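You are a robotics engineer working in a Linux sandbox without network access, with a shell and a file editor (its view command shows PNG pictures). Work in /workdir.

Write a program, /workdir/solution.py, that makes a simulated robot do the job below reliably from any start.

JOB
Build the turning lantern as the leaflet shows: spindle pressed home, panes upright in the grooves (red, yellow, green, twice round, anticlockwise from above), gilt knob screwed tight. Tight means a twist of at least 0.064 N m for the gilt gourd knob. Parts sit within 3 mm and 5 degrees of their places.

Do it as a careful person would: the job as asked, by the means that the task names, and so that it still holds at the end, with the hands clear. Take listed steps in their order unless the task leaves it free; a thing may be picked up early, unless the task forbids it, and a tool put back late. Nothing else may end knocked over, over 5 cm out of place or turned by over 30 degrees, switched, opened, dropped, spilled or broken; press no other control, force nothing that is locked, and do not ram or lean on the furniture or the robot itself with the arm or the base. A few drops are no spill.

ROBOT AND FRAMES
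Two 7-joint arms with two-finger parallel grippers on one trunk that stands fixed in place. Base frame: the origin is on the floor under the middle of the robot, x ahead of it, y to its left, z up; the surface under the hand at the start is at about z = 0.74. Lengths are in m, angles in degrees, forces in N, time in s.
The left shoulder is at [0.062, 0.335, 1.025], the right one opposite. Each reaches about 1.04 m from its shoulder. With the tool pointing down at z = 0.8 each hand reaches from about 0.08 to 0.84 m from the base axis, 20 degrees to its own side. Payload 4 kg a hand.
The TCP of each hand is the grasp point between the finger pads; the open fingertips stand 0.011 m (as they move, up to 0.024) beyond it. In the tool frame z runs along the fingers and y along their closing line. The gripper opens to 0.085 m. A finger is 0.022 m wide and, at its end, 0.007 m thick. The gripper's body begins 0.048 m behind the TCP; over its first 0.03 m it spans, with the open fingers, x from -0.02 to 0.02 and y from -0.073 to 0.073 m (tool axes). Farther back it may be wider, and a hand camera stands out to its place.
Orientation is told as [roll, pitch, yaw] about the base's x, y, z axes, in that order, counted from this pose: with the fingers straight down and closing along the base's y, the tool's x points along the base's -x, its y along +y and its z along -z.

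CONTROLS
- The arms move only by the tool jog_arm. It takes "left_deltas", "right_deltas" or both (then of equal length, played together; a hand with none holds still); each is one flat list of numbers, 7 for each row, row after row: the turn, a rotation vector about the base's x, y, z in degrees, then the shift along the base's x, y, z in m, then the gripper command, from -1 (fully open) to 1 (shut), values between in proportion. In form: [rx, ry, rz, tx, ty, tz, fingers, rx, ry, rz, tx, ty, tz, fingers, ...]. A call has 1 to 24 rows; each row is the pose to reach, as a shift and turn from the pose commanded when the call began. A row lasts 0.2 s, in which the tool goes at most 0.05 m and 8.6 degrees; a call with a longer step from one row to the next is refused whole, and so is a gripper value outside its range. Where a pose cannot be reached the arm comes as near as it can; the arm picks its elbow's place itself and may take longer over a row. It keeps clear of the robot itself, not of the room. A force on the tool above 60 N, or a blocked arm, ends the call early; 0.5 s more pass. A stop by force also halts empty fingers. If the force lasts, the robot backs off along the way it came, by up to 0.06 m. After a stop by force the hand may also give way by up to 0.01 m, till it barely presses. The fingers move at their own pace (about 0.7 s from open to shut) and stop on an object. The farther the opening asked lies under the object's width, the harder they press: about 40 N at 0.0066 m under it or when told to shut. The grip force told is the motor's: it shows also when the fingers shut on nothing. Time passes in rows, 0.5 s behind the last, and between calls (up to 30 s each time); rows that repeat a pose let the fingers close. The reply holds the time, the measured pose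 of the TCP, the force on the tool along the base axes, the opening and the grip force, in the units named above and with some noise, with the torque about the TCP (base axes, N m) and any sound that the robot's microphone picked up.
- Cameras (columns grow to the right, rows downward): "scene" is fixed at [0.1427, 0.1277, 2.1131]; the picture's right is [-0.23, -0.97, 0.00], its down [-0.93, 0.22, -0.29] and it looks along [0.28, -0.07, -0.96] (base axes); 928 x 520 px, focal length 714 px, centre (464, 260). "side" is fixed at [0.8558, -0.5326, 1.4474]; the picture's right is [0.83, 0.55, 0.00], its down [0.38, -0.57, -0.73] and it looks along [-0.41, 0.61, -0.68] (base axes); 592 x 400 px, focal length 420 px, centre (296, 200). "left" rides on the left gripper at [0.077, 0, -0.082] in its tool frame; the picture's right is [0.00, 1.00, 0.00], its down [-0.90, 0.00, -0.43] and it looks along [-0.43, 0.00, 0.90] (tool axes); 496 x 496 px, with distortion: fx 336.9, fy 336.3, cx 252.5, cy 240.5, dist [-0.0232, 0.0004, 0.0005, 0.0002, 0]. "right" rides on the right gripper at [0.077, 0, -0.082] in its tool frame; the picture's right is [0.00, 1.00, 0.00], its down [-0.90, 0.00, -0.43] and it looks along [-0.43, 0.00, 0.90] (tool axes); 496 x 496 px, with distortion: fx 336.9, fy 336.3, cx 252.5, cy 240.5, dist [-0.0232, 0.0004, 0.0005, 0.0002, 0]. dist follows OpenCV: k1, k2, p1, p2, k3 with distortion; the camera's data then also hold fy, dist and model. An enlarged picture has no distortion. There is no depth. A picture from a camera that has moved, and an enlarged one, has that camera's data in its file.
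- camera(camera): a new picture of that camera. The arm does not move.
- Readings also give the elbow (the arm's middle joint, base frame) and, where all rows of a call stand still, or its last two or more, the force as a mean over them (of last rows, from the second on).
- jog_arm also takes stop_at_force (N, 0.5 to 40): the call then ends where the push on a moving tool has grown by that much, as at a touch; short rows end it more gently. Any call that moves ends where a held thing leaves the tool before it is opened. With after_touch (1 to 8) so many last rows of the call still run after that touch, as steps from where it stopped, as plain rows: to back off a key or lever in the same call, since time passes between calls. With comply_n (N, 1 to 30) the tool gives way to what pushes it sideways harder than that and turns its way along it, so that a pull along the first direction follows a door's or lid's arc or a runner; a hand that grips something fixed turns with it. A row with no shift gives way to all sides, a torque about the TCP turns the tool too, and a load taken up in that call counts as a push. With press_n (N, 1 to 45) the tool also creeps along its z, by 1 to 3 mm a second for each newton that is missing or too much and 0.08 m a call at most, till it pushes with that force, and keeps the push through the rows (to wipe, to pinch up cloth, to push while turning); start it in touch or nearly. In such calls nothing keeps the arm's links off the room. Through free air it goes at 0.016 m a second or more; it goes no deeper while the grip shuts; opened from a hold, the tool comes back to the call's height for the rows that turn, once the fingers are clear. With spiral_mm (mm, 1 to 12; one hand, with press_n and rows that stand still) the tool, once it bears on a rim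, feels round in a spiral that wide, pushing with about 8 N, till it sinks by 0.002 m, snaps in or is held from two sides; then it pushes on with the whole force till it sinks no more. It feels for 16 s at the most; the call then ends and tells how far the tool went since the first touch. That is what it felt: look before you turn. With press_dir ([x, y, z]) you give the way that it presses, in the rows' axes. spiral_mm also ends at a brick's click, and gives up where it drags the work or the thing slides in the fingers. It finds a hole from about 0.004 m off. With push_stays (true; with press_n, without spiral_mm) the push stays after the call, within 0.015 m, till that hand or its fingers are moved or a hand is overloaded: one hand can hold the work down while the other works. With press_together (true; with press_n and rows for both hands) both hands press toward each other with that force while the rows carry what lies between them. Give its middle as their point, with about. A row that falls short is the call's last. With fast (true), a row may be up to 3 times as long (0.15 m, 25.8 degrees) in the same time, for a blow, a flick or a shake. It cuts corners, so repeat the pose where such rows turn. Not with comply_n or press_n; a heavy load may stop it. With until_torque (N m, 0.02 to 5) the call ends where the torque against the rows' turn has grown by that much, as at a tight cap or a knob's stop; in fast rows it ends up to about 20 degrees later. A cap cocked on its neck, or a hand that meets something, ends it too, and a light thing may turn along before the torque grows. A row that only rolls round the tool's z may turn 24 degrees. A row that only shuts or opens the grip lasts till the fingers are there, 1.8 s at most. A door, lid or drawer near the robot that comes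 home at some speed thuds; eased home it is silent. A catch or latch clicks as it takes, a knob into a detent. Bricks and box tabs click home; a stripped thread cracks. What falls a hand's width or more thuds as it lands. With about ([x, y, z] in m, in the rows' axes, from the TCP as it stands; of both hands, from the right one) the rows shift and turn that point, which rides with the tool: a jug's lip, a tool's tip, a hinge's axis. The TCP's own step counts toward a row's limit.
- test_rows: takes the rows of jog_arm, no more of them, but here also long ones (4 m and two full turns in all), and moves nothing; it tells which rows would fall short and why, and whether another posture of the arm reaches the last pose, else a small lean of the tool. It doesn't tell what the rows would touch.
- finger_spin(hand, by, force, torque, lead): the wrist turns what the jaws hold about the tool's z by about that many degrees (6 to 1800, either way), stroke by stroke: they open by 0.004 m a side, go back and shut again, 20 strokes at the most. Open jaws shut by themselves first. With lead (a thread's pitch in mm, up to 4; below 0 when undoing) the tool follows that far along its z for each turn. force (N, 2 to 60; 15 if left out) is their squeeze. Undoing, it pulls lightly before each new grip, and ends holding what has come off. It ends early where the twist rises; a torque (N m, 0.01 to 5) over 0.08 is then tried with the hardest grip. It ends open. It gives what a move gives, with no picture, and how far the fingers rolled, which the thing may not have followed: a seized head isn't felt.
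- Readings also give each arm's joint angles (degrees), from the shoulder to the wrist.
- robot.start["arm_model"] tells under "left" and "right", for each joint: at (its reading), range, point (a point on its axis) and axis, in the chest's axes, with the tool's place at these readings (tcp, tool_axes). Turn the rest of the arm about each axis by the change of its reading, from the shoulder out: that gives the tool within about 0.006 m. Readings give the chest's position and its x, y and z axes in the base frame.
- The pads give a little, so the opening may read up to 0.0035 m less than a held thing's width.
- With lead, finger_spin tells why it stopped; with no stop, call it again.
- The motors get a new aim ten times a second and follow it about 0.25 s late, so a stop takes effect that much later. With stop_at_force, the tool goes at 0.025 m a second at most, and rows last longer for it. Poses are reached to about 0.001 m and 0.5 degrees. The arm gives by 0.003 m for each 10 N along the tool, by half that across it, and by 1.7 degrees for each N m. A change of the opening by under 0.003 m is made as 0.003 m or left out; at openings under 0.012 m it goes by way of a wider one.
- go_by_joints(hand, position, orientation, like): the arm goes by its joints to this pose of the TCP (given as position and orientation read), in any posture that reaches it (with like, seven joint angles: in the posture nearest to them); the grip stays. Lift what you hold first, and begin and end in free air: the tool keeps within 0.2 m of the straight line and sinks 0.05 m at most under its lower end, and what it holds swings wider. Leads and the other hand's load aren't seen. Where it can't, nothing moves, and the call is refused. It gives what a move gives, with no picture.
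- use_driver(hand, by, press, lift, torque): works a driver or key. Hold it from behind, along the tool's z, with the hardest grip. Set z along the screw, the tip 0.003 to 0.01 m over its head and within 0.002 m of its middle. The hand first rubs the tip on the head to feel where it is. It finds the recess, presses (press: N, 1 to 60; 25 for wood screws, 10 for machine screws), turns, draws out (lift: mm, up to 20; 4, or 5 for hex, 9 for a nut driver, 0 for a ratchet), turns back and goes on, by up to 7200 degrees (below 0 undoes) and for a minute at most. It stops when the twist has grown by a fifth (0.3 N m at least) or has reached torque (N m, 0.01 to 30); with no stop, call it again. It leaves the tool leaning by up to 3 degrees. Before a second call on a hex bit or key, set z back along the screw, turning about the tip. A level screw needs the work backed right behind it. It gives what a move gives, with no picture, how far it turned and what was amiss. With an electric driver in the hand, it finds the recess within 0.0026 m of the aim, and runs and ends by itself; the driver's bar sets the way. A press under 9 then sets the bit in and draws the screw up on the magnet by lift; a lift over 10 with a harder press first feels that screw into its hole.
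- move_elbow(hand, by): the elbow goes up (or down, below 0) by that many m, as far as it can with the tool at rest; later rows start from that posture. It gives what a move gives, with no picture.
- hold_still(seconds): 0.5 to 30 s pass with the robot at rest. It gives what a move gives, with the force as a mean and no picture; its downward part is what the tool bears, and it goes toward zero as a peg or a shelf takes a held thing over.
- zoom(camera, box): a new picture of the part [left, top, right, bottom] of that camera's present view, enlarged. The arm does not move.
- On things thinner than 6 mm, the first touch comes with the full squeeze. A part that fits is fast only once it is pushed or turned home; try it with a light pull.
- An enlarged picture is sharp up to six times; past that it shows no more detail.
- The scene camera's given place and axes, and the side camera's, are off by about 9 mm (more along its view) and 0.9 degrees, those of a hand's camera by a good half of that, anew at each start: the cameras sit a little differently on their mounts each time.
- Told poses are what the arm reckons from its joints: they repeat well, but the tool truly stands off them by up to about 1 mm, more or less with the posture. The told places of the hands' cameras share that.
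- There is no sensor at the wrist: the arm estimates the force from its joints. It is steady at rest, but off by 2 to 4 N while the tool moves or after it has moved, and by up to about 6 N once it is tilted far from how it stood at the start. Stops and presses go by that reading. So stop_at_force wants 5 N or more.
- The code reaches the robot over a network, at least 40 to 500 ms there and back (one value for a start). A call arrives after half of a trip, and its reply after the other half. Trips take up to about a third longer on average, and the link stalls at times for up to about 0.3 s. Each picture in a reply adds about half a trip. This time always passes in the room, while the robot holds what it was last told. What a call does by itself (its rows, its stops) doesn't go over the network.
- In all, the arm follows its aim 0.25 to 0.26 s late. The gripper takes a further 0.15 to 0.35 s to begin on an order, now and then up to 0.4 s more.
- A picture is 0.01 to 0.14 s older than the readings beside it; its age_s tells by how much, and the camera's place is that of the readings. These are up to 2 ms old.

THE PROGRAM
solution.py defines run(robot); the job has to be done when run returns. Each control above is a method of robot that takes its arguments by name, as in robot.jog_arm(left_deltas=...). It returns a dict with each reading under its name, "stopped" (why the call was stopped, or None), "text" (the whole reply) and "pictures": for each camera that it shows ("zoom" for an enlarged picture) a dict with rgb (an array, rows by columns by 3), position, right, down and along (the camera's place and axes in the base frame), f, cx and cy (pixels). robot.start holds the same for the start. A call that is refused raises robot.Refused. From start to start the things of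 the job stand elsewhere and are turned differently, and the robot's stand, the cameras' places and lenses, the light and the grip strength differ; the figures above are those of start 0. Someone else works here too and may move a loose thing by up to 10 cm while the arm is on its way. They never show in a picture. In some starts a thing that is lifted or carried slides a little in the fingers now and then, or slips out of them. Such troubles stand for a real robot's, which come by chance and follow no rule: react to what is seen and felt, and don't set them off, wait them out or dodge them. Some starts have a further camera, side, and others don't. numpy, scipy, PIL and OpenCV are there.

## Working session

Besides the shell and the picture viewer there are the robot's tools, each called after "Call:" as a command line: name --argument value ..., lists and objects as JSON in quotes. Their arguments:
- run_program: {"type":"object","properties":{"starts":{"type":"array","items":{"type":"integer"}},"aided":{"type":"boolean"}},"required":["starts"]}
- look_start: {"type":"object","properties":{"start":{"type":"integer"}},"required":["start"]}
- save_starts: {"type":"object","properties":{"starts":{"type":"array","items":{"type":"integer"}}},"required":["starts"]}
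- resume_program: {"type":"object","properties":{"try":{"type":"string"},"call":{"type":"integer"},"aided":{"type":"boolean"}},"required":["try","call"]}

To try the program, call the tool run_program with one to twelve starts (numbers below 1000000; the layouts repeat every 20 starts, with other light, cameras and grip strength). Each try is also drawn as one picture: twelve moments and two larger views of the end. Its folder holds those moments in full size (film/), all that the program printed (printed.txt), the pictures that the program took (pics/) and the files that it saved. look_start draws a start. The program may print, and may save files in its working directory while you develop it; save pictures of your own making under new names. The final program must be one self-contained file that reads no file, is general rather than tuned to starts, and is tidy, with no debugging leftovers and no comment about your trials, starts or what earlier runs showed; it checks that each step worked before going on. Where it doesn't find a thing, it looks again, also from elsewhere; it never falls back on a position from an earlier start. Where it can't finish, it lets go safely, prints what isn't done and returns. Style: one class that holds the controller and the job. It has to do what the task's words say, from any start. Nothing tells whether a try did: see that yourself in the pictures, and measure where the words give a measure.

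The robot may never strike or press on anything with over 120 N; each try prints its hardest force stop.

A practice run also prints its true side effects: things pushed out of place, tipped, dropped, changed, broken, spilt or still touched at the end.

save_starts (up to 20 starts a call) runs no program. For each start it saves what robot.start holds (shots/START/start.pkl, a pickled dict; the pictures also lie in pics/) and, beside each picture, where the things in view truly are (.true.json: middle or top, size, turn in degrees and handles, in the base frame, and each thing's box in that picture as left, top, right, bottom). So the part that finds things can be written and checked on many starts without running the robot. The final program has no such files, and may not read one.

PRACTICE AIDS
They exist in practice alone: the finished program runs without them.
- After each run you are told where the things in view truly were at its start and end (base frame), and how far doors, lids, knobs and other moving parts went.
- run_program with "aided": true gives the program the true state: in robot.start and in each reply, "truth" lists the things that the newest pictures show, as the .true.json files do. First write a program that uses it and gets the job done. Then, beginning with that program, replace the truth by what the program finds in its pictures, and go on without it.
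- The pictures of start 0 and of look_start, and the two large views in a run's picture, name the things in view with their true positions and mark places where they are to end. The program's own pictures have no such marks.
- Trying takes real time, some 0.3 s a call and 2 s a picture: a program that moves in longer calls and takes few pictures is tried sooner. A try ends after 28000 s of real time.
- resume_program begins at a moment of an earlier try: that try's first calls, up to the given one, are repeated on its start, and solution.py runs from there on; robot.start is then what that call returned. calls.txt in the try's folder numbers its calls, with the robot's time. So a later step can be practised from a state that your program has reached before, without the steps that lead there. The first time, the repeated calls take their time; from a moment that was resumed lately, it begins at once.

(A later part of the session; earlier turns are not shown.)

```bash
cd /workdir && sed -n 1,520p src/d_class.py
```

```text
# ---------------------------------------------------------------- the controller and the job

STEPS = ("tea light", "spindle", "wheel", "post", "pane", "roof", "knob")
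COLOURS = ("red", "yellow", "green")
LOOSE = ("leaflet", "base", "roof", "post rack", "pane rack", "wheel") + ("tea light",) * 3 + ("knob",)
# How high over its seat a part is held for a look, and how high it may first touch (mm).
HOVER = {"tea light": (32, 7), "spindle": (30, 14), "wheel": (62, 14), "post": (35, 21),
         "pane": (134, 112), "roof": (30, 15), "knob": (25, 11)}
OPEN = 0.085
WIDE = 0.06  # A grip wider than this takes a pane by its edges: gently, and with the fingertips well down.
STAND_OFF = 0.18
SUPPORT = 0.4
STUD_FOOT = 0.044
TIGHT = 0.12
TRIES = 7
TROUBLES = (RuntimeError, ValueError)


class LanternBuilder:
    """Moves the arms, keeps track of the things on the table and builds the lantern."""

    def __init__(self, robot):
        self.robot = robot
        self.arms = [Record(name=name, side=side, shoulder=np.array([0.062, 0.335 * side, 1.025]),
                            mount=CAMERA, parent=None, grip=-1.0, held=None, tint=None,
                            park=pose((0.46, 0.40 * side, 1.10), (0, 0, -90 * side)))
                     for name, side in (("left", 1), ("right", -1))]
        self.things = []
        for kind in LOOSE:
            self.add(kind)
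        self.base, self.roof, self.knob = (self.all(kind)[0] for kind in ("base", "roof", "knob"))
        for kind, rack, slots in (("spindle", "post rack", [SPINDLE_SLOT]), ("post", "post rack", POST_SLOTS),
                                  ("pane", "pane rack", PANE_SLOTS)):
            for slot in slots:
                self.add(kind, self.all(rack)[0], slot)
        self.table = self.site = None
        self.read(robot.start)

    def add(self, kind, rack=None, slot=None):
        """A thing's pose (local) is told in its parent's frame: a rack's, the lantern's, a hand's or none."""
        self.things.append(Record(kind=kind, parent=rack, local=slot, rack=rack, slot=slot, seat=None, colour=None,
                                  exact=False, fallen=False, last=None, wrong=[], home=None, width=None, usual=False))

    def all(self, kind):
        return [thing for thing in self.things if thing.kind == kind]

    def standing(self, *but):
        """The things whose places are known and that no hand holds, but for some."""
        left_out = {id(thing) for thing in but} | {id(arm.held) for arm in self.arms}
        return [thing for thing in self.things if id(thing) not in left_out and thing.local is not None
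                and (thing.parent is None or thing.parent.local is not None)]

    # ------------------------------------------------------------ moving

    def read(self, reply):
        for arm in self.arms:
            if arm.name + "_position" in reply:
                arm.local = pose(reply[arm.name + "_position"], reply[arm.name + "_orientation"])
                arm.opening = reply[arm.name + "_opening"]
                arm.squeeze = reply[arm.name + "_gripper_force"]
                arm.joints = reply[arm.name + "_joint angles"]

    def call(self, control, **arguments):
        try:
            reply = getattr(self.robot, control)(**arguments)
        except self.robot.Refused as refusal:
            raise RuntimeError(f"{control} was refused: {refusal}") from None
        self.read(reply)
        return reply

    def follow(self, arm, frames, **options):
        """Leads the hand through poses; tells whether it was stopped on the way."""
        for first in range(0, len(frames), 22):
            rows = [[*turn_of(frame @ inv(arm.local)), *(frame[:3, 3] - arm.local[:3, 3]), arm.grip]
                    for frame in frames[first:first + 22]]
            reply = self.call("jog_arm", **{arm.name + "_deltas": np.ravel(rows).tolist()}, **options)
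            for holder in self.arms:
                if holder.held is not None and not self.grips(holder, holder.held):
                    self.lose(holder)
            if reply["stopped"]:
                return True
        return False

    def move(self, arm, *targets, step=0.04, turn=7.5, **options):
        """Goes straight from pose to pose; tells whether the hand was stopped."""
        corners = np.array([coordinates(frame) for frame in (arm.local, *targets)])
        corners[:, 5] = np.unwrap(corners[:, 5], period=360)
        rows = in_steps(corners, step, turn)
        return self.follow(arm, frames_of(np.vstack([rows, rows[-1]])), **options)

    def set_opening(self, arm, opening):
        arm.grip = float(np.clip(1 - 2 * opening / OPEN, -1, 1))
        self.call("jog_arm", **{arm.name + "_deltas": [0, 0, 0, 0, 0, 0, arm.grip] * 2})

    @staticmethod
    def grips(arm, part):
        return arm.squeeze > 4 and -0.0025 - 0.03 * part.width < arm.opening - part.width < 0.0025

    def lose(self, arm):
        part, arm.held = arm.held, None
        self.forget(part)
        raise RuntimeError(f"the {part.kind} slipped out of the fingers")

    @staticmethod
    def forget(thing):
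        """Notes that a thing has to be looked for anew."""
        thing.last, thing.parent, thing.local, thing.fallen = where(thing), None, None, False

    def clearance(self, frames, opening, holder=None, but=()):
        """For each pose, the least gap between a hand, with what it holds, and the things about."""
        spheres = hand_spheres(opening)
        heights = placed(frames, spheres[:, :3])[..., 2] - spheres[:, 3] - TABLE
        above_table = np.where((spheres[:, 3] < 0.01) & (heights > 0), 1, heights)
        if holder is not None and holder.held is not None:
            points = apply(holder.held.local, part_points(holder.held.kind))
            points = np.vstack([points, points - max(slack(holder) - 0.015, 0) * UP])
            spheres = np.vstack([spheres, np.column_stack([points, np.zeros(len(points))])])
        points = placed(frames, spheres[:, :3])
        near = [thing for thing in self.standing(*but) if thing.kind == "leaflet"
                or np.linalg.norm(frames[:, :2, 3] - where(thing)[:2, 3], axis=1).min() < 0.35]
        return np.minimum(gaps(points, spheres[:, 3], near), above_table.min(1))

    def rate(self, arm, frames, opening, but=()):
        """How good each pose is for an arm: about 1 at best, far below 0 if it cannot be had."""
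        frames = np.array(frames)
        stretch, bend, roll = posture(arm, frames)
        gap = self.clearance(frames, opening, but=but)
        wrist = frames[:, :3, 3] + WRIST * frames[:, :3, 2]
        score = (np.minimum(gap, 0.016) / 0.016 - 0.4 * ramp(stretch, 0.64, REACH) - 0.5 * ramp(bend, 30, 12)
                 - 3 * ramp(wrist[:, 0], 0.27, 0.17) - 3 * ramp(-arm.side * wrist[:, 1], 0.2, 0.35)
                 - np.maximum(np.abs(roll) - 125, 0) ** 2 / 45 ** 2 - np.abs(roll + arm.side * arm.joints[6]) / 900)
        return score - 10 * (gap < 0.001) - 10 * ((stretch > REACH + 0.004) | (stretch < 0.27)
                                                  | (bend > 113) | (bend < 12))

    def travel(self, arm, target, opening=None):
        """Goes to a pose, once the other arm is out of the way."""
        self.park(self.other(arm))
        self.go(arm, target, opening)

    def other(self, arm):
        return self.arms[arm is self.arms[0]]

    def park(self, arm):
        if np.abs(arm.local - arm.park).max() > 0.02:
            self.go(arm, arm.park, None if arm.held else OPEN)

    def go(self, arm, target, opening=None):
        """Goes through free air: up, across and down, as low as clears everything."""
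        start, goal = coordinates(arm.local), coordinates(target)

        def last_roll(yaw):
            rolls = posture(arm, frames_of(in_steps([start, np.append(goal[:5], yaw)], 0.05, 10)))[2]
            return abs(np.unwrap(np.append(-arm.side * arm.joints[6], rolls), period=360)[-1])

        goal[5] = min(goal[5] + 360 * (round((start[5] - goal[5]) / 360) + np.array([0, -1, 1])), key=last_roll)
        spans = {arm.opening, opening or arm.opening}
        options = []
        for height in [0, *np.arange(max(start[2], goal[2]), 1.21, 0.015)]:
            above = [np.where(np.arange(6) == 2, max(height, row[2]), row) for row in (start, goal)]
            path = within_reach(arm, frames_of(in_steps(above, 0.012, 10)))
            gap = min(self.clearance(path, span, arm).min() for span in spans)
            options.append((min(gap, 0.018), -height, above))
            if gap >= 0.018:
                break
        above = max(options, key=lambda option: option[:2])[2]
        rows = [in_steps(leg, 0.045) for leg in ((start, above[0]), above, (above[1], goal))
                if np.abs(leg[1] - leg[0]).max() > 1e-4] or [goal[None]]
        rows = np.vstack([np.vstack([leg, leg[-1]]) for leg in rows] + [goal])
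        if opening is not None:
            arm.grip = 1 - 2 * opening / OPEN
        rows[:, :2] = within_reach(arm, frames_of(rows))[:, :2, 3]
        frames = frames_of(in_steps([start, *rows], 0.047, 8))
        if self.follow(arm, frames):
            raise RuntimeError(f"the {arm.name} arm was stopped on its way")
        miss = inv(frames[-1]) @ arm.local
        if np.linalg.norm(miss[:3, 3]) > 0.01 or np.linalg.norm(turn_of(miss)) > 4:
            raise RuntimeError(f"the {arm.name} arm fell short")

    # ------------------------------------------------------------ looking

    def look(self, arm, points=None, margin=0.0):
        """An enlarged picture of some points, or of all that the hand's camera sees."""
        frame = arm.local @ arm.mount
        low, size = np.zeros(2), 496
        if points is not None:
            points = np.reshape(points, (-1, 3))
            pixels = project(Record(frame=frame, f=337, centre=np.array([252.5, 240.5])), points)
            pad = 337 * margin / np.linalg.norm(points.mean(0) - frame[:3, 3]) + 6
            first, last = np.clip(pixels.min(0) - pad, 0, 496), np.clip(pixels.max(0) + pad, 0, 496)
            size = int(np.clip((last - first).max(), 84, 496))
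            low = np.clip((first + last - size) / 2, 0, 496 - size)
        box_px = [int(low[0]), int(low[1]), int(low[0]) + size, int(low[1]) + size]
        picture = self.call("zoom", camera=arm.name, box=box_px)["pictures"]["zoom"]
        view = Record(rgb=picture["rgb"], frame=frame, f=picture["f"], hand=arm.local, cache={},
                      centre=np.array([picture["cx"], picture["cy"]]), covers=[(fingers(arm.opening), arm.local)])
        view.tint = table_tint(view, arm.tint)
        if arm.tint is None:
            arm.tint = view.tint
        return view

    def look_at(self, arm, *things, margin=0.01):
        return self.look(arm, np.vstack([apply(where(thing), np.vstack(BULKS[thing.kind].corners))
                                         for thing in things]), margin)

    def overview(self):
        """A picture from the scene camera."""
        picture = self.call("camera", camera="scene")["pictures"]["scene"]
        frame = pose(picture["position"])
        frame[:3, :3] = Rotation.from_matrix(np.transpose([picture[k] for k in ("right", "down", "along")])).as_matrix()
        view = Record(rgb=picture["rgb"], frame=frame, f=picture["f"], cache={}, covers=[],
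                      centre=np.array([picture["cx"], picture["cy"]]))
        view.tint = table_tint(view)
        return view

    def inside(self, thing):
        return [part for part in self.things if part.parent is thing]

    def measure(self, views, thing, spread, guess=None, axes=None, whole=False):
        """Fits a thing's model to views, alone or whole, with all that stands in it."""
        guess = where(thing) if guess is None else guess
        shape = joined([(SHAPES[thing.kind], np.eye(4))]
                       + [(SHAPES[part.kind], part.local) for part in self.inside(thing) if whole])
        about = self.standing(thing) + [arm.held for arm in self.arms if arm.held and arm.held is not thing]
        others = [(SHAPES[other.kind], where(other)) for other in about
                  if apart(where(other), guess) < 0.2 and other.kind != "leaflet"
                  and not (whole and other.parent is thing)]
        return fit(views, shape, guess, spread, axes, others)

    @staticmethod
    def put(thing, frame):
        """Notes where a thing is."""
        thing.local = frame if thing.parent is None else inv(where(thing.parent)) @ frame

    def nearest_arm(self, place):
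        return min(self.arms, key=lambda arm: np.linalg.norm(place - arm.shoulder))

    def hover(self, arm, centre, offset, rolls=range(-120, 121, 30)):
        """Brings the open hand over a place, leaning if that is far off, with the best of some rolls.

        With no roll the hand's camera is on the far side.
        """
        for lean in (0, 15, 30, 45):
            upright = pose(centre, (0, lean, bearing(centre, arm.shoulder)))
            hands = np.array([upright @ spin(roll) @ shift(*offset) for roll in rolls])
            hand = hands[self.rate(arm, within_reach(arm, hands), OPEN).argmax()]
            if apart(hand, within_reach(arm, hand[None])[0]) < 0.08:
                break
        while self.clearance(within_reach(arm, hand[None]), OPEN)[0] < 0.03 and hand[2, 3] < 1.1:
            hand = shift(-0.01, 0, 0.01) @ hand
        self.travel(arm, hand, OPEN)

    def survey(self):
        """Finds roughly the loose things whose places are not known, with both arms out of the way."""
        for arm in self.arms:
            self.park(arm)
        scene = self.overview()
        if self.base.exact:
            score, seen = spot(scene, "base", where(self.base)[:2, 3], 0.17, count=1)[0]
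            if score > 0.5 and apart(seen, where(self.base)) < 0.04:
                scene.frame[:2, 3] += where(self.base)[:2, 3] - seen[:2, 3]
        self.table = table_outline(scene)
        wanted = [thing for thing in self.things if thing.kind in LOOSE and thing.local is None]
        views = [scene] + [self.look(arm) for arm in self.arms]
        sightings = [(score, frame, kind) for kind in sorted({thing.kind for thing in wanted}) for view in views
                     for score, frame in spot(view, kind, step=0.003 if kind in GRASPS else 0.005, count=5)]
        self.assign(wanted, sightings, 0.66)
        for arm, x, y in [(arm, x, y) for x, y in ((0.33, 0.2), (0.56, 0.2), (0.5, 0.52)) for arm in self.arms]:
            missing = sorted({thing.kind for thing in wanted if thing.local is None})
            if missing:
                self.travel(arm, pose((x, y * arm.side, 1.1), (0, 0, -50 * arm.side)), OPEN)
                view = self.look(arm)
                sightings += [(score, frame, kind) for kind in missing for score, frame in spot(view, kind, count=5)]
                self.assign(wanted, sightings, 0.66)
        self.assign(wanted, sightings, 0.4)

    def assign(self, wanted, sightings, least):
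        """Gives things the best sightings that do not lie in other things; places tried in vain count less."""
        for thing in wanted:
            thing.local, thing.exact = None, False
        sightings = [(score - 0.25 * sum(apart(frame, place) < 0.025 for thing in self.all(kind) for place in thing.wrong),
                      frame, kind) for score, frame, kind in sightings]
        for score, frame, kind in sorted(sightings, key=lambda item: -item[0]):
            thing = next((thing for thing in wanted if thing.kind == kind and thing.local is None), None)
            if thing is not None and score >= least:
                points = apply(frame, TEMPLATES[kind].regions[0][1] * (0.6 * MM, 0.6 * MM, 0) + (0, 0, 0.01))
                if gaps(np.vstack([points, points.mean(0)])[None], 0, self.standing())[0] > 0:
                    thing.local = frame

    def find_base(self, view, spread):
        """Fits the base to a view without knowing how it is turned."""
        guess = spot(view, "base", where(self.base)[:2, 3], 0.22, 0.002, 1)[0][1]
        return max((self.measure([view], self.base, spread, guess @ spin(yaw)) for yaw in (0, 60)),
                   key=lambda found: found.support)

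    def calibrate(self, arm):
        """Finds how the hand's camera sits on its mount, from views of the base."""
        stands = ((-110, 0.0, 0.19), (-110, 0.07, 0.25), (-30, -0.05, 0.19), (40, 0.0, 0.26), (110, 0.04, 0.19))
        shots = []
        for roll, aside, height in stands[::-arm.side]:
            self.hover(arm, where(self.base)[:3, 3], (0, aside, height), [roll])
            view = self.look_at(arm, self.base, margin=0.03)
            found = self.find_base(view, (6, 6, 9, 0.7, 0.7, 3))
            if found.support > SUPPORT:
                self.put(self.base, grounded(found.pose))
                shots.append((view, found.pose))
        return len(shots) >= 4 and self.solve_mount(arm, shots)

    def solve_mount(self, arm, shots):
        """The mount and the base's place that explain all views; tells whether they agree."""
        base, pairs = where(self.base), []
        for view, frame in shots:
            frame = frame @ spin(120 * round((yaw_of(base) - yaw_of(frame)) / 120))
            pairs.append((view, matches(view, frame, outline(view, SHAPES["base"], frame), 2.0)))

        def unpack(values):
            return (CAMERA @ twist(values[:6] * (MM, MM, MM, 1, 1, 1)),
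                    base @ twist([values[6] * MM, values[7] * MM, 0, 0, 0, values[8]]))

        def errors(values):
            mount, frame = unpack(values)
            for view, _ in pairs:
                view.frame = view.hand @ mount
            return [misfit(view, frame, match) * np.sqrt(match.weight) for view, match in pairs]

        values = np.zeros(9)
        for scale in (10, 1):
            values = least_squares(lambda v: np.concatenate(errors(v)), values, loss="soft_l1", f_scale=scale).x
        if max(np.percentile(np.abs(error), 70) for error in errors(values)) > 1.0:
            return False
        arm.mount, self.base.local = unpack(values)
        return True

    def locate_rack(self, arm, rack):
        """Measures a rack with what stands in it; gives the view."""
        frame = where(rack)
        self.hover(arm, frame[:3, 3], (-0.03, 0, 0.27))
        view = self.look_at(arm, rack, *self.inside(rack), margin=0.03)
        guesses = [frame] + [seen for _, seen in spot(view, rack.kind, frame[:2, 3], 0.22, count=1)]
        found = max((self.measure([view], rack, (18, 18, 0, 0, 0, 6), guess, whole=True) for guess in guesses),
                    key=lambda result: result.support)
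        if found.support < 0.25:
            self.miss(rack)
        rack.local, rack.exact = found.pose, True
        return view

    def miss(self, thing):
        """Notes that a thing is not where it was thought to be."""
        if thing.seat is None and thing is not self.base:
            thing.wrong.append(where(thing))
            self.forget(thing)
        raise RuntimeError(f"the {thing.kind} is not where it was seen")

    def locate_base(self, arm):
        """Measures the base under the hand; gives the view."""
        view = self.look_at(arm, self.base, *[arm.held] * (arm.held is not None))
        found = self.measure([view], self.base, (4, 4, 0, 0, 0, 2), whole=self.roof.seat is not None)
        for height in (0, 0.08):
            if found.support < SUPPORT - 0.1 * (height > 0):
                self.move(arm, within_reach(arm, raised(arm.local, height)[None])[0])
                view = self.look(arm)
                moved = self.find_base(view, (6, 6, 0, 0, 0, 4))
                moved.pose = moved.pose @ spin(120 * round((yaw_of(where(self.base)) - yaw_of(moved.pose)) / 120))
                found = max(found, moved, key=lambda result: result.support)
        if found.support < SUPPORT - 0.1:
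            self.miss(self.base)
        self.put(self.base, found.pose)
        return view

    def locate(self, arm, part):
        """Measures a part under the hand; tells whether it is there."""
        if part is self.base:
            return bool(self.locate_base(arm))
        frame = where(part)
        view = self.look_at(arm, part, margin=0.025 if part.parent is None else 0.008)
        if part.parent is not None:
            spread = {"post": (5, 5, 0, 1, 1, 2), "pane": (4, 4, 0, 3, 0.3, 2), "roof": (5, 5, 0, 1, 1, 2)}
            found = self.measure([view], part, spread.get(part.kind, (5, 5, 0, 1, 1, 0)))
        elif part.fallen:
            found = self.measure([view], part, (2, 2, 2, 1, 1, 1), axes=frame @ MIDDLES[part.kind])
        else:
            found = self.recognise(view, part, frame, 0.06)
            if found.support < SUPPORT:
                found = self.recognise(self.look(arm), part, frame, 0.16)
        if found.support < SUPPORT:
            return False
        if part.parent is not None:
            part.parent.local = shift(*(found.pose - frame)[:2, 3] * 0.7) @ part.parent.local
            if part.kind == "pane":
                part.colour = pane_colour(view, found.pose)
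            found.pose = level(found.pose)
        self.put(part, found.pose)
        return True

    def recognise(self, view, part, frame, within):
        """The best fit of a loose part near a place, in any way that it may rest."""
        results = [Record(support=0.0)]
        for name, resting, spread in RESTING[part.kind]:
            if lean_of(frame @ inv(resting)) < 5:
                results.append(self.measure([view], part, spread, frame, frame @ inv(resting)))
            size = np.linalg.norm(TEMPLATES[name].regions[-1][1], axis=1).max() * MM
            seen = [place for score, place in spot(view, name, frame[:2, 3], within + size, 0.0015, 2)
                    if score > 0.4 and apart(place, frame) < within * 1.4]
            results += [self.measure([view], part, spread, place @ resting, place) for place in seen]
        return max(results, key=lambda found: found.support - (found.support and apart(found.pose, frame)))

    def visit(self, part):
        """Has a close look at a loose part from above; tells whether it is there."""
        arm = self.nearest_arm(where(part)[:3, 3])
        self.hover(arm, where(part)[:3, 3], (-0.01, 0, 0.16))
        return self.locate(arm, part)

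    def seek(self, thing):
        """Finds a thing whose place is not known: near where it last was, and then all over the table."""
        if thing.kind in STEPS and thing.last is not None:
            if self.find_resting(thing) or self.find_fallen(thing, thing.last[:2, 3]):
                return
        if thing.rack is None:
            self.survey()
        places = [(x, y) for y in (-0.45, -0.15, 0.15, 0.45) for x in (0.35, 0.62) if thing.kind in STEPS]
        if thing.local is None and not any(self.find_fallen(thing, place) for place in places):
            raise RuntimeError(f"the {thing.kind} is not found")

    def find_resting(self, part):
        """Looks for a lost part in its slot, or on the table near where it last was; tells whether it is there."""
        if part.rack is None:
            part.local = pose((*part.last[:2, 3], TABLE))
            if not self.visit(part):
                part.local = None
        else:
            view = self.locate_rack(self.nearest_arm(where(part.rack)[:3, 3]), part.rack)
            if self.measure([view], part, (1, 1, 0, 1, 1, 1), where(part.rack) @ part.slot).support > SUPPORT + 0.1:
                part.parent, part.local = part.rack, part.slot
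        return part.local is not None

    def find_fallen(self, part, place):
        """Looks from four sides for a part that has fallen near a place, and may lie anyhow; tells whether it is there."""
        points = np.vstack([ground(place, 0.2, 0.006, height) for height in np.arange(0.002, 0.17, 0.008)])
        votes = np.where(self.on_table(points, 0), TABLE - points[..., 2], -9.0)
        centre, views = np.array([*place, TABLE + 0.03]), []
        arm = self.nearest_arm(centre)
        for roll in (120, 45, -45, -120)[::arm.side]:
            self.hover(arm, centre, (-0.05, 0, 0.22), [roll])
            views.append(self.look(arm))
            evidence(views[-1], part.kind, self.standing(), self.table)
            votes += sampled(views[-1], cv2.blur(views[-1].evidence, (7, 7)), points)
            seeds = points.reshape(-1, 3)[np.argsort(-votes, axis=None)[:200]]
            if votes.max() > 0.7:
                centre[:2] = np.median(seeds[:50, :2], axis=0)
            elif len(views) > 1:
                return False
        frame, share = cover(views, SHAPES[part.kind], seeds)
        if share > 0.15:
            views.insert(0, self.look(arm, apply(frame, np.vstack(BULKS[part.kind].corners)), 0.01))
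            found = self.identify(views, part, frame)
            if found.support > SUPPORT:
                part.local, part.fallen = found.pose, True
        return part.fallen

    def identify(self, views, part, frame):
        """The best fit of a part among the poses that look much like one: end for end, and a post rolled over."""
        middle = MIDDLES[part.kind]
        others = [(SHAPES[thing.kind], where(thing)) for thing in self.standing()]
        marks = {"pane": band_contrast, "post": bead_redness}.get(part.kind, lambda *_: 0)
        rolls, spread = (range(0, 360, 30), (6, 6, 16, 8, 8, 15)) if part.kind == "post" else ([0], (6, 6, 12, 7, 7, 7))
        guesses = [frame @ middle @ pose(rpy=(0, flip, 0)) @ spin(roll) for flip in (0, 180) for roll in rolls]
        return max((self.measure(views, part, spread, guess @ inv(middle), guess) for guess in guesses),
                   key=lambda found: found.support + marks(views, found.pose, others))

    def inspect(self, arm, part, views):
        """Measures how a part sits in the fingers, where it may have slid down."""
        turns = part.kind in ("post", "pane", "roof")
        half, pads = slack(arm) / 2, arm.local @ shift(0, 0, -0.012)
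        firm = self.measure(views, part, (1.5, 0.7, 1.2, 0.7, 1.2, turns), axes=pads)
        slid = self.measure(views, part, (1.5, 1, half / MM, 1, 2, 2 * turns),
                            arm.local @ shift(0, 0, -half) @ part.local, pads)
        found = slid if slid.support > firm.support + 0.04 else firm
        if found.support < SUPPORT - 0.1:
            raise RuntimeError(f"the {part.kind} is not seen in the fingers")
        self.put(part, found.pose)

    # ------------------------------------------------------------ taking and putting down

    def take(self, arm, part, plan):
        """Takes a part with the best of a plan's grips."""
        hands = all_hands(plan)
        for attempt in range(5):
            frames = where(part) @ np.array(hands)
            scores = self.rate(arm, frames, plan.opening, but=[part])
            if scores.max() < -5:
                raise RuntimeError(f"the {part.kind} cannot be reached")
            best = frames[scores.argmax()]
            back = apply(inv(best) @ where(part), np.vstack(BULKS[part.kind].corners))[:, 2].max() + 0.036
            self.travel(arm, best @ shift(0, 0, back), plan.opening)
            if not self.locate(arm, part):
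                self.look_again(arm, part, attempt)
                continue
            grip = min(hands, key=lambda hand: np.abs(where(part) @ hand - best).sum())
            target = where(part) @ grip
            if apart(target, best) > 0.015 or self.rate(arm, [target], plan.opening, but=[part])[0] < -5:
                continue
            above = within_reach(arm, (target @ shift(0, 0, back - 0.006))[None])[0]
            self.move(arm, above)
            if not self.move(arm, target @ shift(0, 0, -0.002 * (plan.width > WIDE)), step=0.005, stop_at_force=9):
                part.home = where(part)
                if self.clasp(arm, part, plan, grip):
                    return
            self.move(arm, above)
        raise RuntimeError(f"the {part.kind} could not be gripped")

    def look_again(self, arm, part, attempt):
        """Looks from higher up for a part that is not under the hand."""
        if attempt < 3 and part.parent is self.base:
            self.locate_base(arm)
        elif attempt < 3 and part.parent is not None:
            self.locate_rack(arm, part.parent)
        elif part.parent is not None or part.fallen or not self.visit(part):
            self.miss(part)
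```

```bash
cd /workdir && sed -n 520,1074p src/d_class.py | head -c 29000
```

```text
    def clasp(self, arm, part, plan, grip):
        """Shuts the fingers on a part; tells whether they hold it."""
        self.set_opening(arm, plan.width - (0.004 if plan.width > WIDE else 0.008))
        if not self.grips(arm, plan):
            self.set_opening(arm, plan.opening)
            return False
        arm.held, part.parent, part.local, part.width = part, arm, inv(grip), arm.opening
        part.usual = part.fallen = False
        return True

    def lift(self, arm):
        """Lifts what was just taken straight out of its rack or off the table."""
        self.move(arm, raised(arm.local, 0.024), step=0.008)

    def release(self, arm, parent):
        """Lets go of what the hand holds."""
        part, frame = arm.held, where(arm.held)
        arm.held, part.parent = None, parent
        self.put(part, frame)
        self.set_opening(arm, part.width + 0.012)

    def rise(self, arm):
        """Draws the hand back along its fingers."""
        self.move(arm, within_reach(arm, (arm.local @ shift(0, 0, 0.045))[None])[0], step=0.048)

    def on_table(self, points, margin):
        """Which points lie that far inside the table's edge."""
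        return (points[..., :2] @ self.table[:, :2].T + self.table[:, 2]).max(-1) < -margin

    def set_at(self, arm, place, parent):
        """Lowers the held part to a pose and lets go of it there."""
        part = arm.held
        target = place @ inv(part.local)
        if np.linalg.norm((target - arm.local)[:3, 3]) > 0.003:
            self.travel(arm, raised(target, 0.02 + slack(arm)))
            self.move(arm, raised(target, -0.0003), step=0.002, stop_at_force=7)
        if over(part, place) > 0.004 + slack(arm) / 2:
            self.move(arm, raised(target, 0.05))
            raise RuntimeError(f"the {part.kind} met something on its way down")
        self.release(arm, parent)
        self.put(part, place)
        self.rise(arm)

    def put_down(self, arm, resting, next_plan):
        """Sets the held part on a free place, so that it rests as given and suits its next grip."""
        part = arm.held
        size = np.linalg.norm(apply(resting, np.vstack(BULKS[part.kind].corners))[:, :2], axis=1).max()
        points = ground((0.5, 0), (0.26, 0.55), 0.025, 0.01).reshape(-1, 3)
        room = gaps(points[:, None], size, self.standing())
        lantern = np.min([np.linalg.norm(points - frame[:3, 3], axis=1) for frame in (where(self.base), self.site)], 0)
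        worth = (12 * np.minimum(room, 0.06) + 12 * np.minimum(lantern - size, 0.22)
                 - np.linalg.norm(points - where(part)[:3, 3], axis=1))
        reach = np.linalg.norm((points - arm.shoulder)[:, :2], axis=1)
        free = np.flatnonzero(self.on_table(points, size + 0.04) & (room > 0.015) & (lantern > size + 0.12)
                              & (reach > 0.3) & (reach < 0.66))
        free = free[np.argsort(-worth[free])[:36]]
        if not len(free):
            raise RuntimeError(f"there is no room to put the {part.kind} down")
        places = np.array([pose((*points[k, :2], TABLE), (0, 0, yaw)) @ resting
                           for k in free for yaw in range(0, 360, 30)])
        scores = np.repeat(worth[free], 12) + sum(self.rate(arm, places @ hand, part.width + 0.016)
                                                  for hand in (inv(part.local), next_plan.hands[0]))
        self.set_at(arm, places[scores.argmax()], None)

    def put_back(self, arm):
        """Sets the held part where it was taken from."""
        part = arm.held
        if part.usual and part.rack is not None:
            slots = np.array([where(part.rack) @ part.slot @ spin(turn) for turn in GRASPS[part.kind].turns])
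            self.set_at(arm, slots[self.rate(arm, slots @ inv(part.local), part.width).argmax()], part.rack)
        else:
            self.set_at(arm, part.home, None)
            self.forget(part)

    def best_grip(self, part, plan):
        """The score of the best of a plan's grips on a part, and the arm for it."""
        frames = where(part) @ np.array(all_hands(plan))
        return max(((self.rate(arm, frames, plan.opening, but=[part]).max() + 2 * arm.side * where(part)[1, 3], arm)
                    for arm in self.arms), key=lambda option: option[0])

    def put_aside(self, part):
        """Moves a loose part to a free place; a lying knob is stood up if the hand can get at it for that."""
        if not self.visit(part):
            self.miss(part)
        usual, lean = GRASPS[part.kind], lean_of(where(part))
        if lean < 45:
            ways = [(plan, np.eye(4), usual) for plan in (usual, *(leaning(usual, angle) for angle in (18, 33, 48)))]
        else:
            ways = [(lying_knob([30 - tilt], [180]), pose((0, 0, tilt / 5 * MM), (0, tilt, 0)), usual)
                    for tilt in (0, 15) if lean - tilt < 105]
            ways.append((lying_knob(range(-45, 31, 15), [180, 0]), KNOB_LYING, lying_knob([30], [180])))
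        plan, resting, next_plan = next((way for way in ways if self.best_grip(part, way[0])[0] > 0.3),
                                        max(ways, key=lambda way: self.best_grip(part, way[0])[0]))
        score, arm = self.best_grip(part, plan)
        if score < -4:
            return self.nudge(part)
        self.take(arm, part, plan)
        self.lift(arm)
        self.put_down(arm, resting, next_plan)
        if not self.visit(part):
            self.miss(part)

    # ------------------------------------------------------------ making room

    def drag(self, whole, handles, offset):
        """Slides a thing over the table by the best of some handles: itself or parts that stand in it."""
        inside = [whole] + self.inside(whole)
        options = []
        for arm, handle in [(arm, handle) for arm in self.arms for handle in handles]:
            plan = GRASPS[handle.kind]
            frames = where(handle) @ np.array(all_hands(plan))
            scores = (self.rate(arm, frames, plan.opening, but=[handle])
                      + self.rate(arm, offset @ frames, plan.opening, but=inside))
            options.append((scores.max(), arm, handle, narrowed(plan, [all_hands(plan)[scores.argmax()]])))
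        _, arm, handle, plan = max(options, key=lambda option: option[0])
        parent = handle.parent
        self.take(arm, handle, plan)
        start = arm.local
        arm.held, handle.parent = None, parent
        self.put(handle, handle.home)
        self.move(arm, offset @ start, step=0.005, stop_at_force=15)
        whole.local = shift(*(arm.local - start)[:2, 3]) @ whole.local
        self.set_opening(arm, handle.width + 0.012)
        self.rise(arm)

    def overreach(self, points):
        """How much too far these places of the base are for an arm to work at all its seats."""
        return np.max([np.linalg.norm((points - arm.shoulder)[..., :2], axis=-1) - limit
                       for arm, limit in zip(self.arms, (0.605, 0.585))], axis=0)

    def make_room(self):
        """Slides the base to where both arms reach all of it, and first clears its way."""
        self.site = where(self.base)
        start = self.site[:3, 3] + 0.01 * UP
        if self.overreach(start) < 0.008:
            return
        sites = ground((0.48, 0), (0.1, 0.2), 0.008, 0.01).reshape(-1, 3)
        sites = sites[self.overreach(sites) < 0]
        paths = start + (sites - start)[:, None] * np.linspace(0.2, 1, 5)[:, None]
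        about = [thing for thing in self.standing(self.base) if thing.parent is None]
        small = [thing for thing in about if thing.kind in ("tea light", "wheel", "knob")]
        large = [thing for thing in about if thing.kind not in ("tea light", "wheel", "knob")]
        in_the_way = np.array([gaps(paths, 0.102, [thing]) < 0.012 for thing in small]).reshape(-1, len(sites))
        cost = (np.linalg.norm(sites - start, axis=1) + 0.04 * in_the_way.sum(0) + ~self.on_table(sites, 0.11)
                - 3 * np.minimum(gaps(paths, 0.102, large), 0.02) - np.minimum(gaps(paths[:, -1:], 0.102, large), 0.05))
        best = cost.argmin()
        self.site = pose((*sites[best, :2], TABLE))
        for thing, blocks in zip(small, in_the_way[:, best]):
            if blocks:
                self.put_aside(thing)
        tall = [part for part in self.things if part.seat is not None and part.kind != "tea light"]
        top = max(tall, key=lambda part: STEPS.index(part.kind), default=self.base)
        self.drag(self.base, [part for part in tall if part.kind == top.kind] or [self.base],
                  shift(*(self.site - where(self.base))[:2, 3]))

    def draw_nearer(self, arm, rack):
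        """Draws a rack a little nearer if its farthest part is at the end of the arm's reach."""
        parts = self.inside(rack)
        way = max(((arm.shoulder - where(part)[:3, 3])[:2] for part in parts), key=np.linalg.norm)
        if np.linalg.norm(way) > 0.695:
            self.drag(rack, parts, shift(*unit(way) * (np.linalg.norm(way) - 0.682)))
            self.locate_rack(arm, rack)

    # ------------------------------------------------------------ picking up what has fallen

    def best_rescue(self, part):
        """The score, the arm and the plan of the best way to pick up a fallen part."""
        options = []
        for cost, plan in rescue_grasps(part.kind):
            hands = np.array([hand for hand in all_hands(plan) if lean_of(where(part) @ hand) < 70])
            for arm in self.arms if len(hands) else ():
                frames = where(part) @ hands
                scores = 2 * frames[:, 2, 2] - cost + np.minimum(*(
                    self.rate(arm, frames @ shift(0, 0, back), plan.opening, but=[part]) for back in (0, 0.04)))
                options.append((scores.max(), arm, plan, hands[scores.argmax()]))
        return max(options, key=lambda option: option[0], default=(-20, None, None, None))

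    def rescue(self, part):
        """Picks up a fallen part; gives the arm that then holds it with its usual grip."""
        for _ in range(5):
            score, arm, plan, hand = self.best_rescue(part)
            if score > -3:
                self.take(arm, part, narrowed(plan, [hand]))
                self.lift(arm)
                return arm if plan is GRASPS[part.kind] else self.hand_over(arm, part)
            self.nudge(part)
            if not part.fallen:
                return self.fetch(part)
        raise RuntimeError(f"the fingers cannot get at the {part.kind}")

    def room_gained(self, points, ways, part):
        """How much it is worth to shift a fallen part, given by points on it, in each of these ways."""
        flat = points[::4] * (1, 1, 0) + (TABLE + 0.012) * UP
        room = np.array([gaps((flat + share * ways[:, None]).reshape(-1, 1, 3), 0, self.standing(part))
                         for share in (0, 0.25, 0.5, 1)]).reshape(4, len(ways), -1)
        middles = points.mean(0) + ways
        reach = np.min([np.linalg.norm((middles - arm.shoulder)[:, :2], axis=1) for arm in self.arms], axis=0)
        return (2 * np.minimum(room[-1].min(1), 0.03) + 4 * np.minimum(room[-1], 0.03).mean(1)
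                + 8 * np.diff(np.minimum(room.min(2), 0.005), axis=0).min(0) - np.linalg.norm(ways, axis=1) / 4
                - 3 * np.maximum(np.abs(reach - 0.48) - 0.18, 0) - ~self.on_table(middles, 0.07))

    def nudge(self, part):
        """Shifts a fallen part to where it has more room: a pane under the fingertips, others by a push from behind."""
        points = apply(where(part), surface(SHAPES[part.kind])[0])
        ways = np.array([(*polar(length, angle), 0) for length in (0.04, 0.065, 0.1) for angle in ALL_ROUND])
        worth, flat = self.room_gained(points, ways, part), part.kind == "pane"
        opening, options = 0.02 * flat, []
        for way, gain in zip(ways, worth):
            if gain > np.median(worth):
                start = press_point(points) if flat else push_point(points, unit(way))
                way = way + 0.02 * unit(way) * (not flat)
                hands = np.array([pose(start, (0, lean, yaw)) @ shift(0, 0, finger_reach(opening) + abs(lean) / 5 * MM)
                                  for lean in (0, 25, -25, 50) for yaw in range(0, 360, 30)])
                for arm in self.arms:
                    scores = 3 * hands[:, 2, 2] + np.min([
                        self.rate(arm, shift(*share * way + 0.005 * flat * UP) @ hands, opening, but=[part] * (flat or share > 0))
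                        for share in (0, 0.5, 1)], axis=0)
                    options.append((scores.max() + 20 * gain * (scores.max() > -3), arm, hands[scores.argmax()], way))
        score, arm, hand, way = max(options, key=lambda option: option[0], default=(-9, None, None, None))
        if score < -5:
            raise RuntimeError(f"the {part.kind} cannot be reached")
        self.travel(arm, raised(hand, 0.016), opening)
        self.move(arm, raised(hand, -0.005 * flat), step=0.0015, stop_at_force=6)
        self.move(arm, shift(*way) @ arm.local, step=0.004, **{"press_n" if flat else "stop_at_force": 8})
        self.rise(arm)
        self.put(part, shift(*way) @ where(part))
        self.forget(part)
        self.seek(part)

    def meeting(self, giver, relative, opening):
        """The best pose for a hand to offer its part to the other one, which is to come as given in its frame."""
        taker, middle = self.other(giver), giver.held.local @ MIDDLES[giver.held.kind]

        def score(frames, _):
            under = (frames @ middle)[:, :3, 3] * (1, 1, 0) + (TABLE + 0.01) * UP
            total = (20 * np.minimum(self.clearance(frames, giver.opening, giver), 0.04) - 5 * frames[:, 2, 3]
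                     + 10 * np.minimum(gaps(under[:, None], 0, self.standing()), 0.08) + 2 * self.on_table(under, 0.12)
                     - 9 * ramp(giver.side * under[:, 1], 0.0, -0.2))
            for arm, hands in ((giver, frames), (taker, frames @ relative), (taker, frames @ relative @ shift(0, 0, STAND_OFF))):
                total += (self.rate(arm, hands, opening) - 2 * ramp(np.abs(posture(arm, hands)[1] - 70), 20, 45)
                          - 9 * ramp(arm.side * hands[:, 1, 2], 0.5, -0.3) - 9 * ramp(hands[:, 2, 2], 0.15, -0.3))
            return total

        frames = scattered(np.random.default_rng().uniform((0.34, -0.25, 0.88), (0.62, 0.25, 1.04), (20000, 3)))
        apt = (giver.side * frames[:, 1, 2] > 0.3) & (taker.side * (frames @ relative)[:, 1, 2] > 0.3) & (frames[:, 2, 2] > 0)
        return evolve(frames[apt][:1000], score, (0.8, 0.6, 0.4, 0.2), 400)[0]

    def hand_over(self, giver, part):
        """Passes a part to the other hand, which takes it with its usual grip; gives that arm."""
        taker, plan, width = self.other(giver), GRASPS[part.kind], part.width
        grip = max(all_hands(plan), key=lambda hand: hand_gap(part.local @ hand, plan.opening, giver.opening))
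        self.travel(giver, self.meeting(giver, part.local @ grip, plan.opening))
        waiting = where(part) @ grip @ shift(0, 0, STAND_OFF)
        self.go(taker, waiting, plan.opening)
        self.sight_held(giver, part, (8, 2, 8, 8, 6, 3))
        if not self.move(taker, where(part) @ grip @ shift(0, 0, 0.045), step=0.03):
            self.sight_held(taker, part, (2.5, 2.5, 2, 1.5, 1.5, 15 if part.kind == "post" else 1.5))
            if (not self.move(taker, where(part) @ grip, step=0.005, stop_at_force=9)
                    and self.clasp(taker, part, plan, grip)):
                giver.held = None
                self.set_opening(giver, width + 0.016)
                self.move(giver, giver.local @ shift(0, 0, 0.1), step=0.02)
                return taker
        self.move(taker, waiting)
        raise RuntimeError(f"the {part.kind} was not handed over")

    def sight_held(self, arm, part, spread):
        found = self.measure([self.look_at(arm, part)], part, spread, axes=arm.local @ shift(0, 0, -0.02))
        if found.support > SUPPORT - 0.1:
            self.put(part, found.pose)

    # ------------------------------------------------------------ setting parts in

    def free_seats(self, part):
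        """The numbers of the seats that a part may go to."""
        taken = [other.seat for other in self.all(part.kind)]
        return [k for k in range(len(SEATS[part.kind])) if k not in taken
                and (part.kind != "pane" or part.colour in (None, COLOURS[k % 3]))]

    def best_seat(self, arm, part, hand):
        """The score, number and turn of the seat that suits a hand best; hand is in the part's frame."""
        options = [(k, turn) for k in self.free_seats(part) for turn in GRASPS[part.kind].turns]
        if not options:
            raise RuntimeError(f"no seat is left for the {part.kind}")
        frames = [where(self.base) @ SEATS[part.kind][k] @ spin(turn) @ hand for k, turn in options]
        scores = self.rate(arm, frames, GRASPS[part.kind].width + 0.012, but=[part] + [self.roof] * (part is self.knob))
        return scores.max(), *options[scores.argmax()]

    def choose(self, part):
        """The score, the arm and the plan that suit both a part's place and its seat."""
        usual, choices = GRASPS[part.kind], []
        for arm in self.arms:
            for hand in usual.hands:
                plan = narrowed(usual, [spin(turn) @ hand for turn in usual.turns])
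                score = self.rate(arm, where(part) @ np.array(plan.hands), plan.opening, but=[part]).max()
                choices.append((score + self.best_seat(arm, part, hand)[0] + 2 * arm.side * where(part)[1, 3], arm, plan))
        return max(choices, key=lambda choice: choice[0])

    def fetch(self, part):
        """Takes a part from where it is; gives the arm that holds it."""
        if part is self.knob and not part.fallen and not self.visit(part):
            self.miss(part)
        for _ in range(5):
            if part.parent is None and not part.fallen and (lean_of(where(part)) > 45 or self.choose(part)[0] < -5):
                self.put_aside(part)
        if part.fallen:
            return self.rescue(part)
        _, arm, plan = self.choose(part)
        if part.parent is part.rack is not None and not part.rack.exact:
            self.locate_rack(arm, part.rack)
            self.draw_nearer(arm, part.rack)
        self.take(arm, part, plan)
        self.lift(arm)
        return arm

    def sight(self, arm, part, seat):
        """Measures the held part and what it goes into; gives the pose that the part is to take."""
        wide = self.locate_base(arm)
        target = where(self.base) @ seat
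        if part.kind == "pane":
            posts = sorted(self.all("post"), key=lambda post: apart(where(post), target))[:2]
            tops = [apply(where(post), [(0, 0, 0.125), (0, 0, 0.145)]) for post in posts]
            close = self.look(arm, np.vstack(tops + [apply(where(part), block((-0.032, 0.032), (0,), (0,)))]), 0.014)
            for post in posts:
                seen = self.measure([close, wide], post, (0.3, 0.3, 0, 1.5, 1.5, 1.5), axes=where(post) @ shift(0, 0, 0.01))
                if seen.support > SUPPORT - 0.1:
                    self.put(post, seen.pose)
            wide = self.look_at(arm, part, margin=0.006)
        elif part.kind == "post":
            close = self.look(arm, [where(part)[:3, 3], apply(target, (0, 0, 0.02))], 0.022)
        else:
            close = self.look_at(arm, part, margin=0.012)
        self.inspect(arm, part, [wide, close] if part.kind in ("post", "pane") else [close, wide])
        if part is self.knob:
            seen = self.measure([wide, close], self.roof, (2, 2, 1, 0.5, 0.5, 1))
            if seen.support > SUPPORT - 0.1:
                self.put(self.roof, seen.pose)
                target = pose(apply(seen.pose, (0, 0, STUD_FOOT)), (0, 0, yaw_of(target)))
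        return target

    def lower(self, arm, part, target, heights, step, force):
        """Lowers the held part over its seat, with the hand's turn as it is; tells whether it was stopped."""
        foot = where(part)[:3, 3]
        heights = np.minimum(heights, over(part, target))
        return self.move(arm, *[shift(*(target[:3, 3] + height * UP - foot)) @ arm.local for height in heights],
                         step=step, stop_at_force=force)

    def bring_over(self, arm, part, seat):
        """Holds a part over its seat, sinking gently as it may have slid; gives the pose that it is to take."""
        hover, entry = np.array(HOVER[part.kind]) * MM
        for _ in range(3):
            stand = raised(where(self.base) @ seat @ inv(part.local), hover)
            self.travel(arm, raised(stand, max(slack(arm) + entry + 0.002 - hover, 0)))
            self.move(arm, within_reach(arm, stand[None])[0], step=0.0025, stop_at_force=7)
            target = self.sight(arm, part, seat)
            if posture(arm, (target @ inv(part.local))[None])[0][0] > REACH + 0.004:
                raise RuntimeError("the lantern is out of reach")
            offset = inv(raised(target, hover)) @ where(part)
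            if apart(where(part), target) < 0.003 and over(part, target) < entry - 0.003:
                break
            if np.linalg.norm(offset[:3, 3]) < 0.01 and np.linalg.norm(turn_of(offset)) < 4:
                break
        return target

    def insert(self, arm, part):
        """Brings the held part to a free seat and sets it in."""
        entry = HOVER[part.kind][1] * MM
        _, number, turn = self.best_seat(arm, part, inv(part.local))
        finish = {"spindle": self.press_spindle, "pane": self.slide_pane, "knob": self.start_knob}
        for _ in range(4):
            target = self.bring_over(arm, part, SEATS[part.kind][number] @ spin(turn))
            if part.kind != "pane":
                self.move(arm, raised(target @ inv(part.local), min(entry + 0.005, over(part, target))), step=0.015)
            if finish.get(part.kind, self.set_down)(arm, part, target, entry):
                part.seat = number
                self.release(arm, self.base)
                return
            self.move(arm, raised(arm.local, max(entry + 0.01 - over(part, target), 0.005)), step=0.015)
        raise RuntimeError(f"the {part.kind} does not go in")

    def set_down(self, arm, part, target, entry):
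        self.lower(arm, part, target, (entry + 0.002, -0.0003), 0.002, 7)
        return over(part, target) < 0.002

    def press_spindle(self, arm, part, target, entry):
        self.lower(arm, part, target, (entry + 0.002, 0.002), 0.002, 7)
        if over(part, target) > entry - 0.003:
            return False
        for _ in range(3):
            reply = self.call("jog_arm", **{arm.name + "_deltas": [0, 0, 0, 0, 0, 0, arm.grip] * 12}, press_n=45)
            if "snap" in reply.get("heard", ""):
                break
        return True

    def slide_pane(self, arm, part, target, entry):
        """Sets a pane between the tops of its two posts and slides it down."""
        posts = sorted(self.all("post"), key=lambda post: apart(where(post), target))[:2]
        tops = [apply(inv(target) @ where(post), (0, 0, 0.13)) for post in posts]
        middle = (tops[0] + tops[1]) / 2
        line = (tops[0] - tops[1]) * np.sign(tops[0][0] - tops[1][0])
        mouth = target @ pose((middle[0], middle[1], 0), (0, 0, np.degrees(np.arctan2(line[1], line[0]))))
        self.move(arm, raised(mouth @ inv(part.local), entry + 0.006), step=0.015)
        if self.lower(arm, part, mouth, (entry + 0.003, entry - 0.008), 0.0012, 6):
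            return False
        self.move(arm, *[raised(target @ inv(part.local), height) for height in (0.05, 0.0005)], step=0.006,
                  stop_at_force=10)
        return over(part, target) < 0.03

    def start_knob(self, arm, part, target, entry):
        """Sets the knob on its stud and gives it a first turn."""
        self.lower(arm, part, target, (entry + 0.002, 0), 0.001, 6)
        if over(part, target) > entry - 0.002:
            return False
        self.turn_knob(arm)
        return True

    def turn_knob(self, arm):
        """Gives the knob a turn; tells whether it is tight."""
        reply = self.call("finger_spin", hand=arm.name, by=360, force=15, torque=TIGHT, lead=1.0)
        return "rose to the torque" in (reply["stopped"] or "")

    def tighten(self):
        """Screws the knob down, setting the hand on it anew for each turn."""
        if self.knob.seat is None:
            self.install("knob")
        arm = min(self.arms, key=lambda arm: apart(arm.local, where(self.knob)))
        plan, tight = GRASPS["knob"], False
        for _ in range(14):
            self.set_opening(arm, plan.opening)
            found = self.measure([self.look_at(arm, self.knob)], self.knob, (1.5, 1.5, 4, 2, 2, 0))
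            if found.support < SUPPORT - 0.1:
                self.knob.seat = None
                self.forget(self.knob)
                raise RuntimeError("the knob is not on its stud")
            self.put(self.knob, level(found.pose))
            if tight and found.pose[2, 3] - where(self.roof)[2, 3] < STUD_FOOT + 0.003:
                return self.rise(arm)
            self.move(arm, pose(found.pose[:3, 3], (0, 0, yaw_of(arm.local))) @ plan.hands[0], step=0.01)
            tight = self.turn_knob(arm)
        raise RuntimeError("the knob does not come tight")

    def check_seat(self, arm, part):
        """Makes sure by a look that a part sits in its seat; if it does not, it is to be taken again."""
        place = SEATS[part.kind][part.seat]
        place = place @ spin(yaw_of(inv(place) @ part.local))
        turns = part.kind in ("post", "pane", "roof")
        for height, spread in ((0, (1.5, 1.5, 4, 2, 2, 2 * turns)), (0.008, (4, 4, 12, 5, 5, 4 * turns))):
            if height:
                self.rise(arm)
                self.locate_base(arm)
            seat = where(self.base) @ place
            found = self.measure([self.look_at(arm, part, margin=0.01 + 2 * height)], part, spread, raised(seat, height))
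            offset = inv(seat) @ found.pose
            if (found.support > SUPPORT - 0.1 and lean_of(offset) < 4.5
                    and np.linalg.norm(offset[:3, 3]) < (0.006 if part.kind == "pane" else 0.003)):
                return self.put(part, raised(found.pose, -offset[2, 3]))
        part.seat = None
        self.put(part, found.pose)
        if found.support < SUPPORT - 0.1:
            self.forget(part)
        raise RuntimeError(f"the {part.kind} does not sit in its seat")

    # ------------------------------------------------------------ the job

    def prepare(self):
        """Parks the arms, finds the things and calibrates the hands' cameras."""
        for arm in self.arms:
            with suppress(RuntimeError):
                self.call("go_by_joints", hand=arm.name, position=arm.park[:3, 3].tolist(),
                          orientation=[0, 0, -90 * arm.side], like=[-10, 15, 0, 85, 0, 80, -80])
        self.base.local = None
        self.seek(self.base)
        for arm in self.arms:
            if not any(self.calibrate(arm) for _ in range(2)):
                raise RuntimeError(f"the {arm.name} camera could not be calibrated")
        self.base.exact, self.site = True, where(self.base)
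        for thing in self.things:
            if thing.parent is None and thing is not self.base:
                thing.local = None
        self.survey()

    def next_part(self, kind):
        """The part to go on with; a fallen one that the fingers cannot get at waits for the others."""
        waiting = [part for part in self.all(kind) if part.seat is None]
        for thing in [waiting[0].rack] * (waiting[0].rack is not None) + waiting:
            if thing.fallen:
                self.forget(thing)
            if thing.local is None:
                self.seek(thing)
        if not any(part.fallen for part in waiting):
            return waiting[0]
        return max(waiting, key=lambda part: self.choose(part)[0] if not part.fallen
                   else 9 if self.best_rescue(part)[0] > -3 else -5)

    def install(self, kind):
        """Puts a part of this kind in its place, from wherever it is."""
        arm = next((arm for arm in self.arms if arm.held is not None), None)
        if arm is None:
            part = self.next_part(kind)
            if kind != "tea light" or self.choose(part)[0] < -3:
                self.make_room()
            if kind == "post" and self.knob.local is not None and apart(where(self.knob), self.site) < 0.21:
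                self.put_aside(self.knob)
            arm = self.fetch(part)
        part = arm.held
        part.usual = True
        self.insert(arm, part)
        if part is not self.knob:
            self.rise(arm)
            self.check_seat(arm, part)

    def recover(self, keep=True):
        """Draws the hands back, and sets down what is not on its way to a seat within reach."""
        for arm in self.arms:
            if arm.held is not None and not (keep and arm.held.usual and self.overreach(where(self.base)[:3, 3]) < 0.008):
      
```

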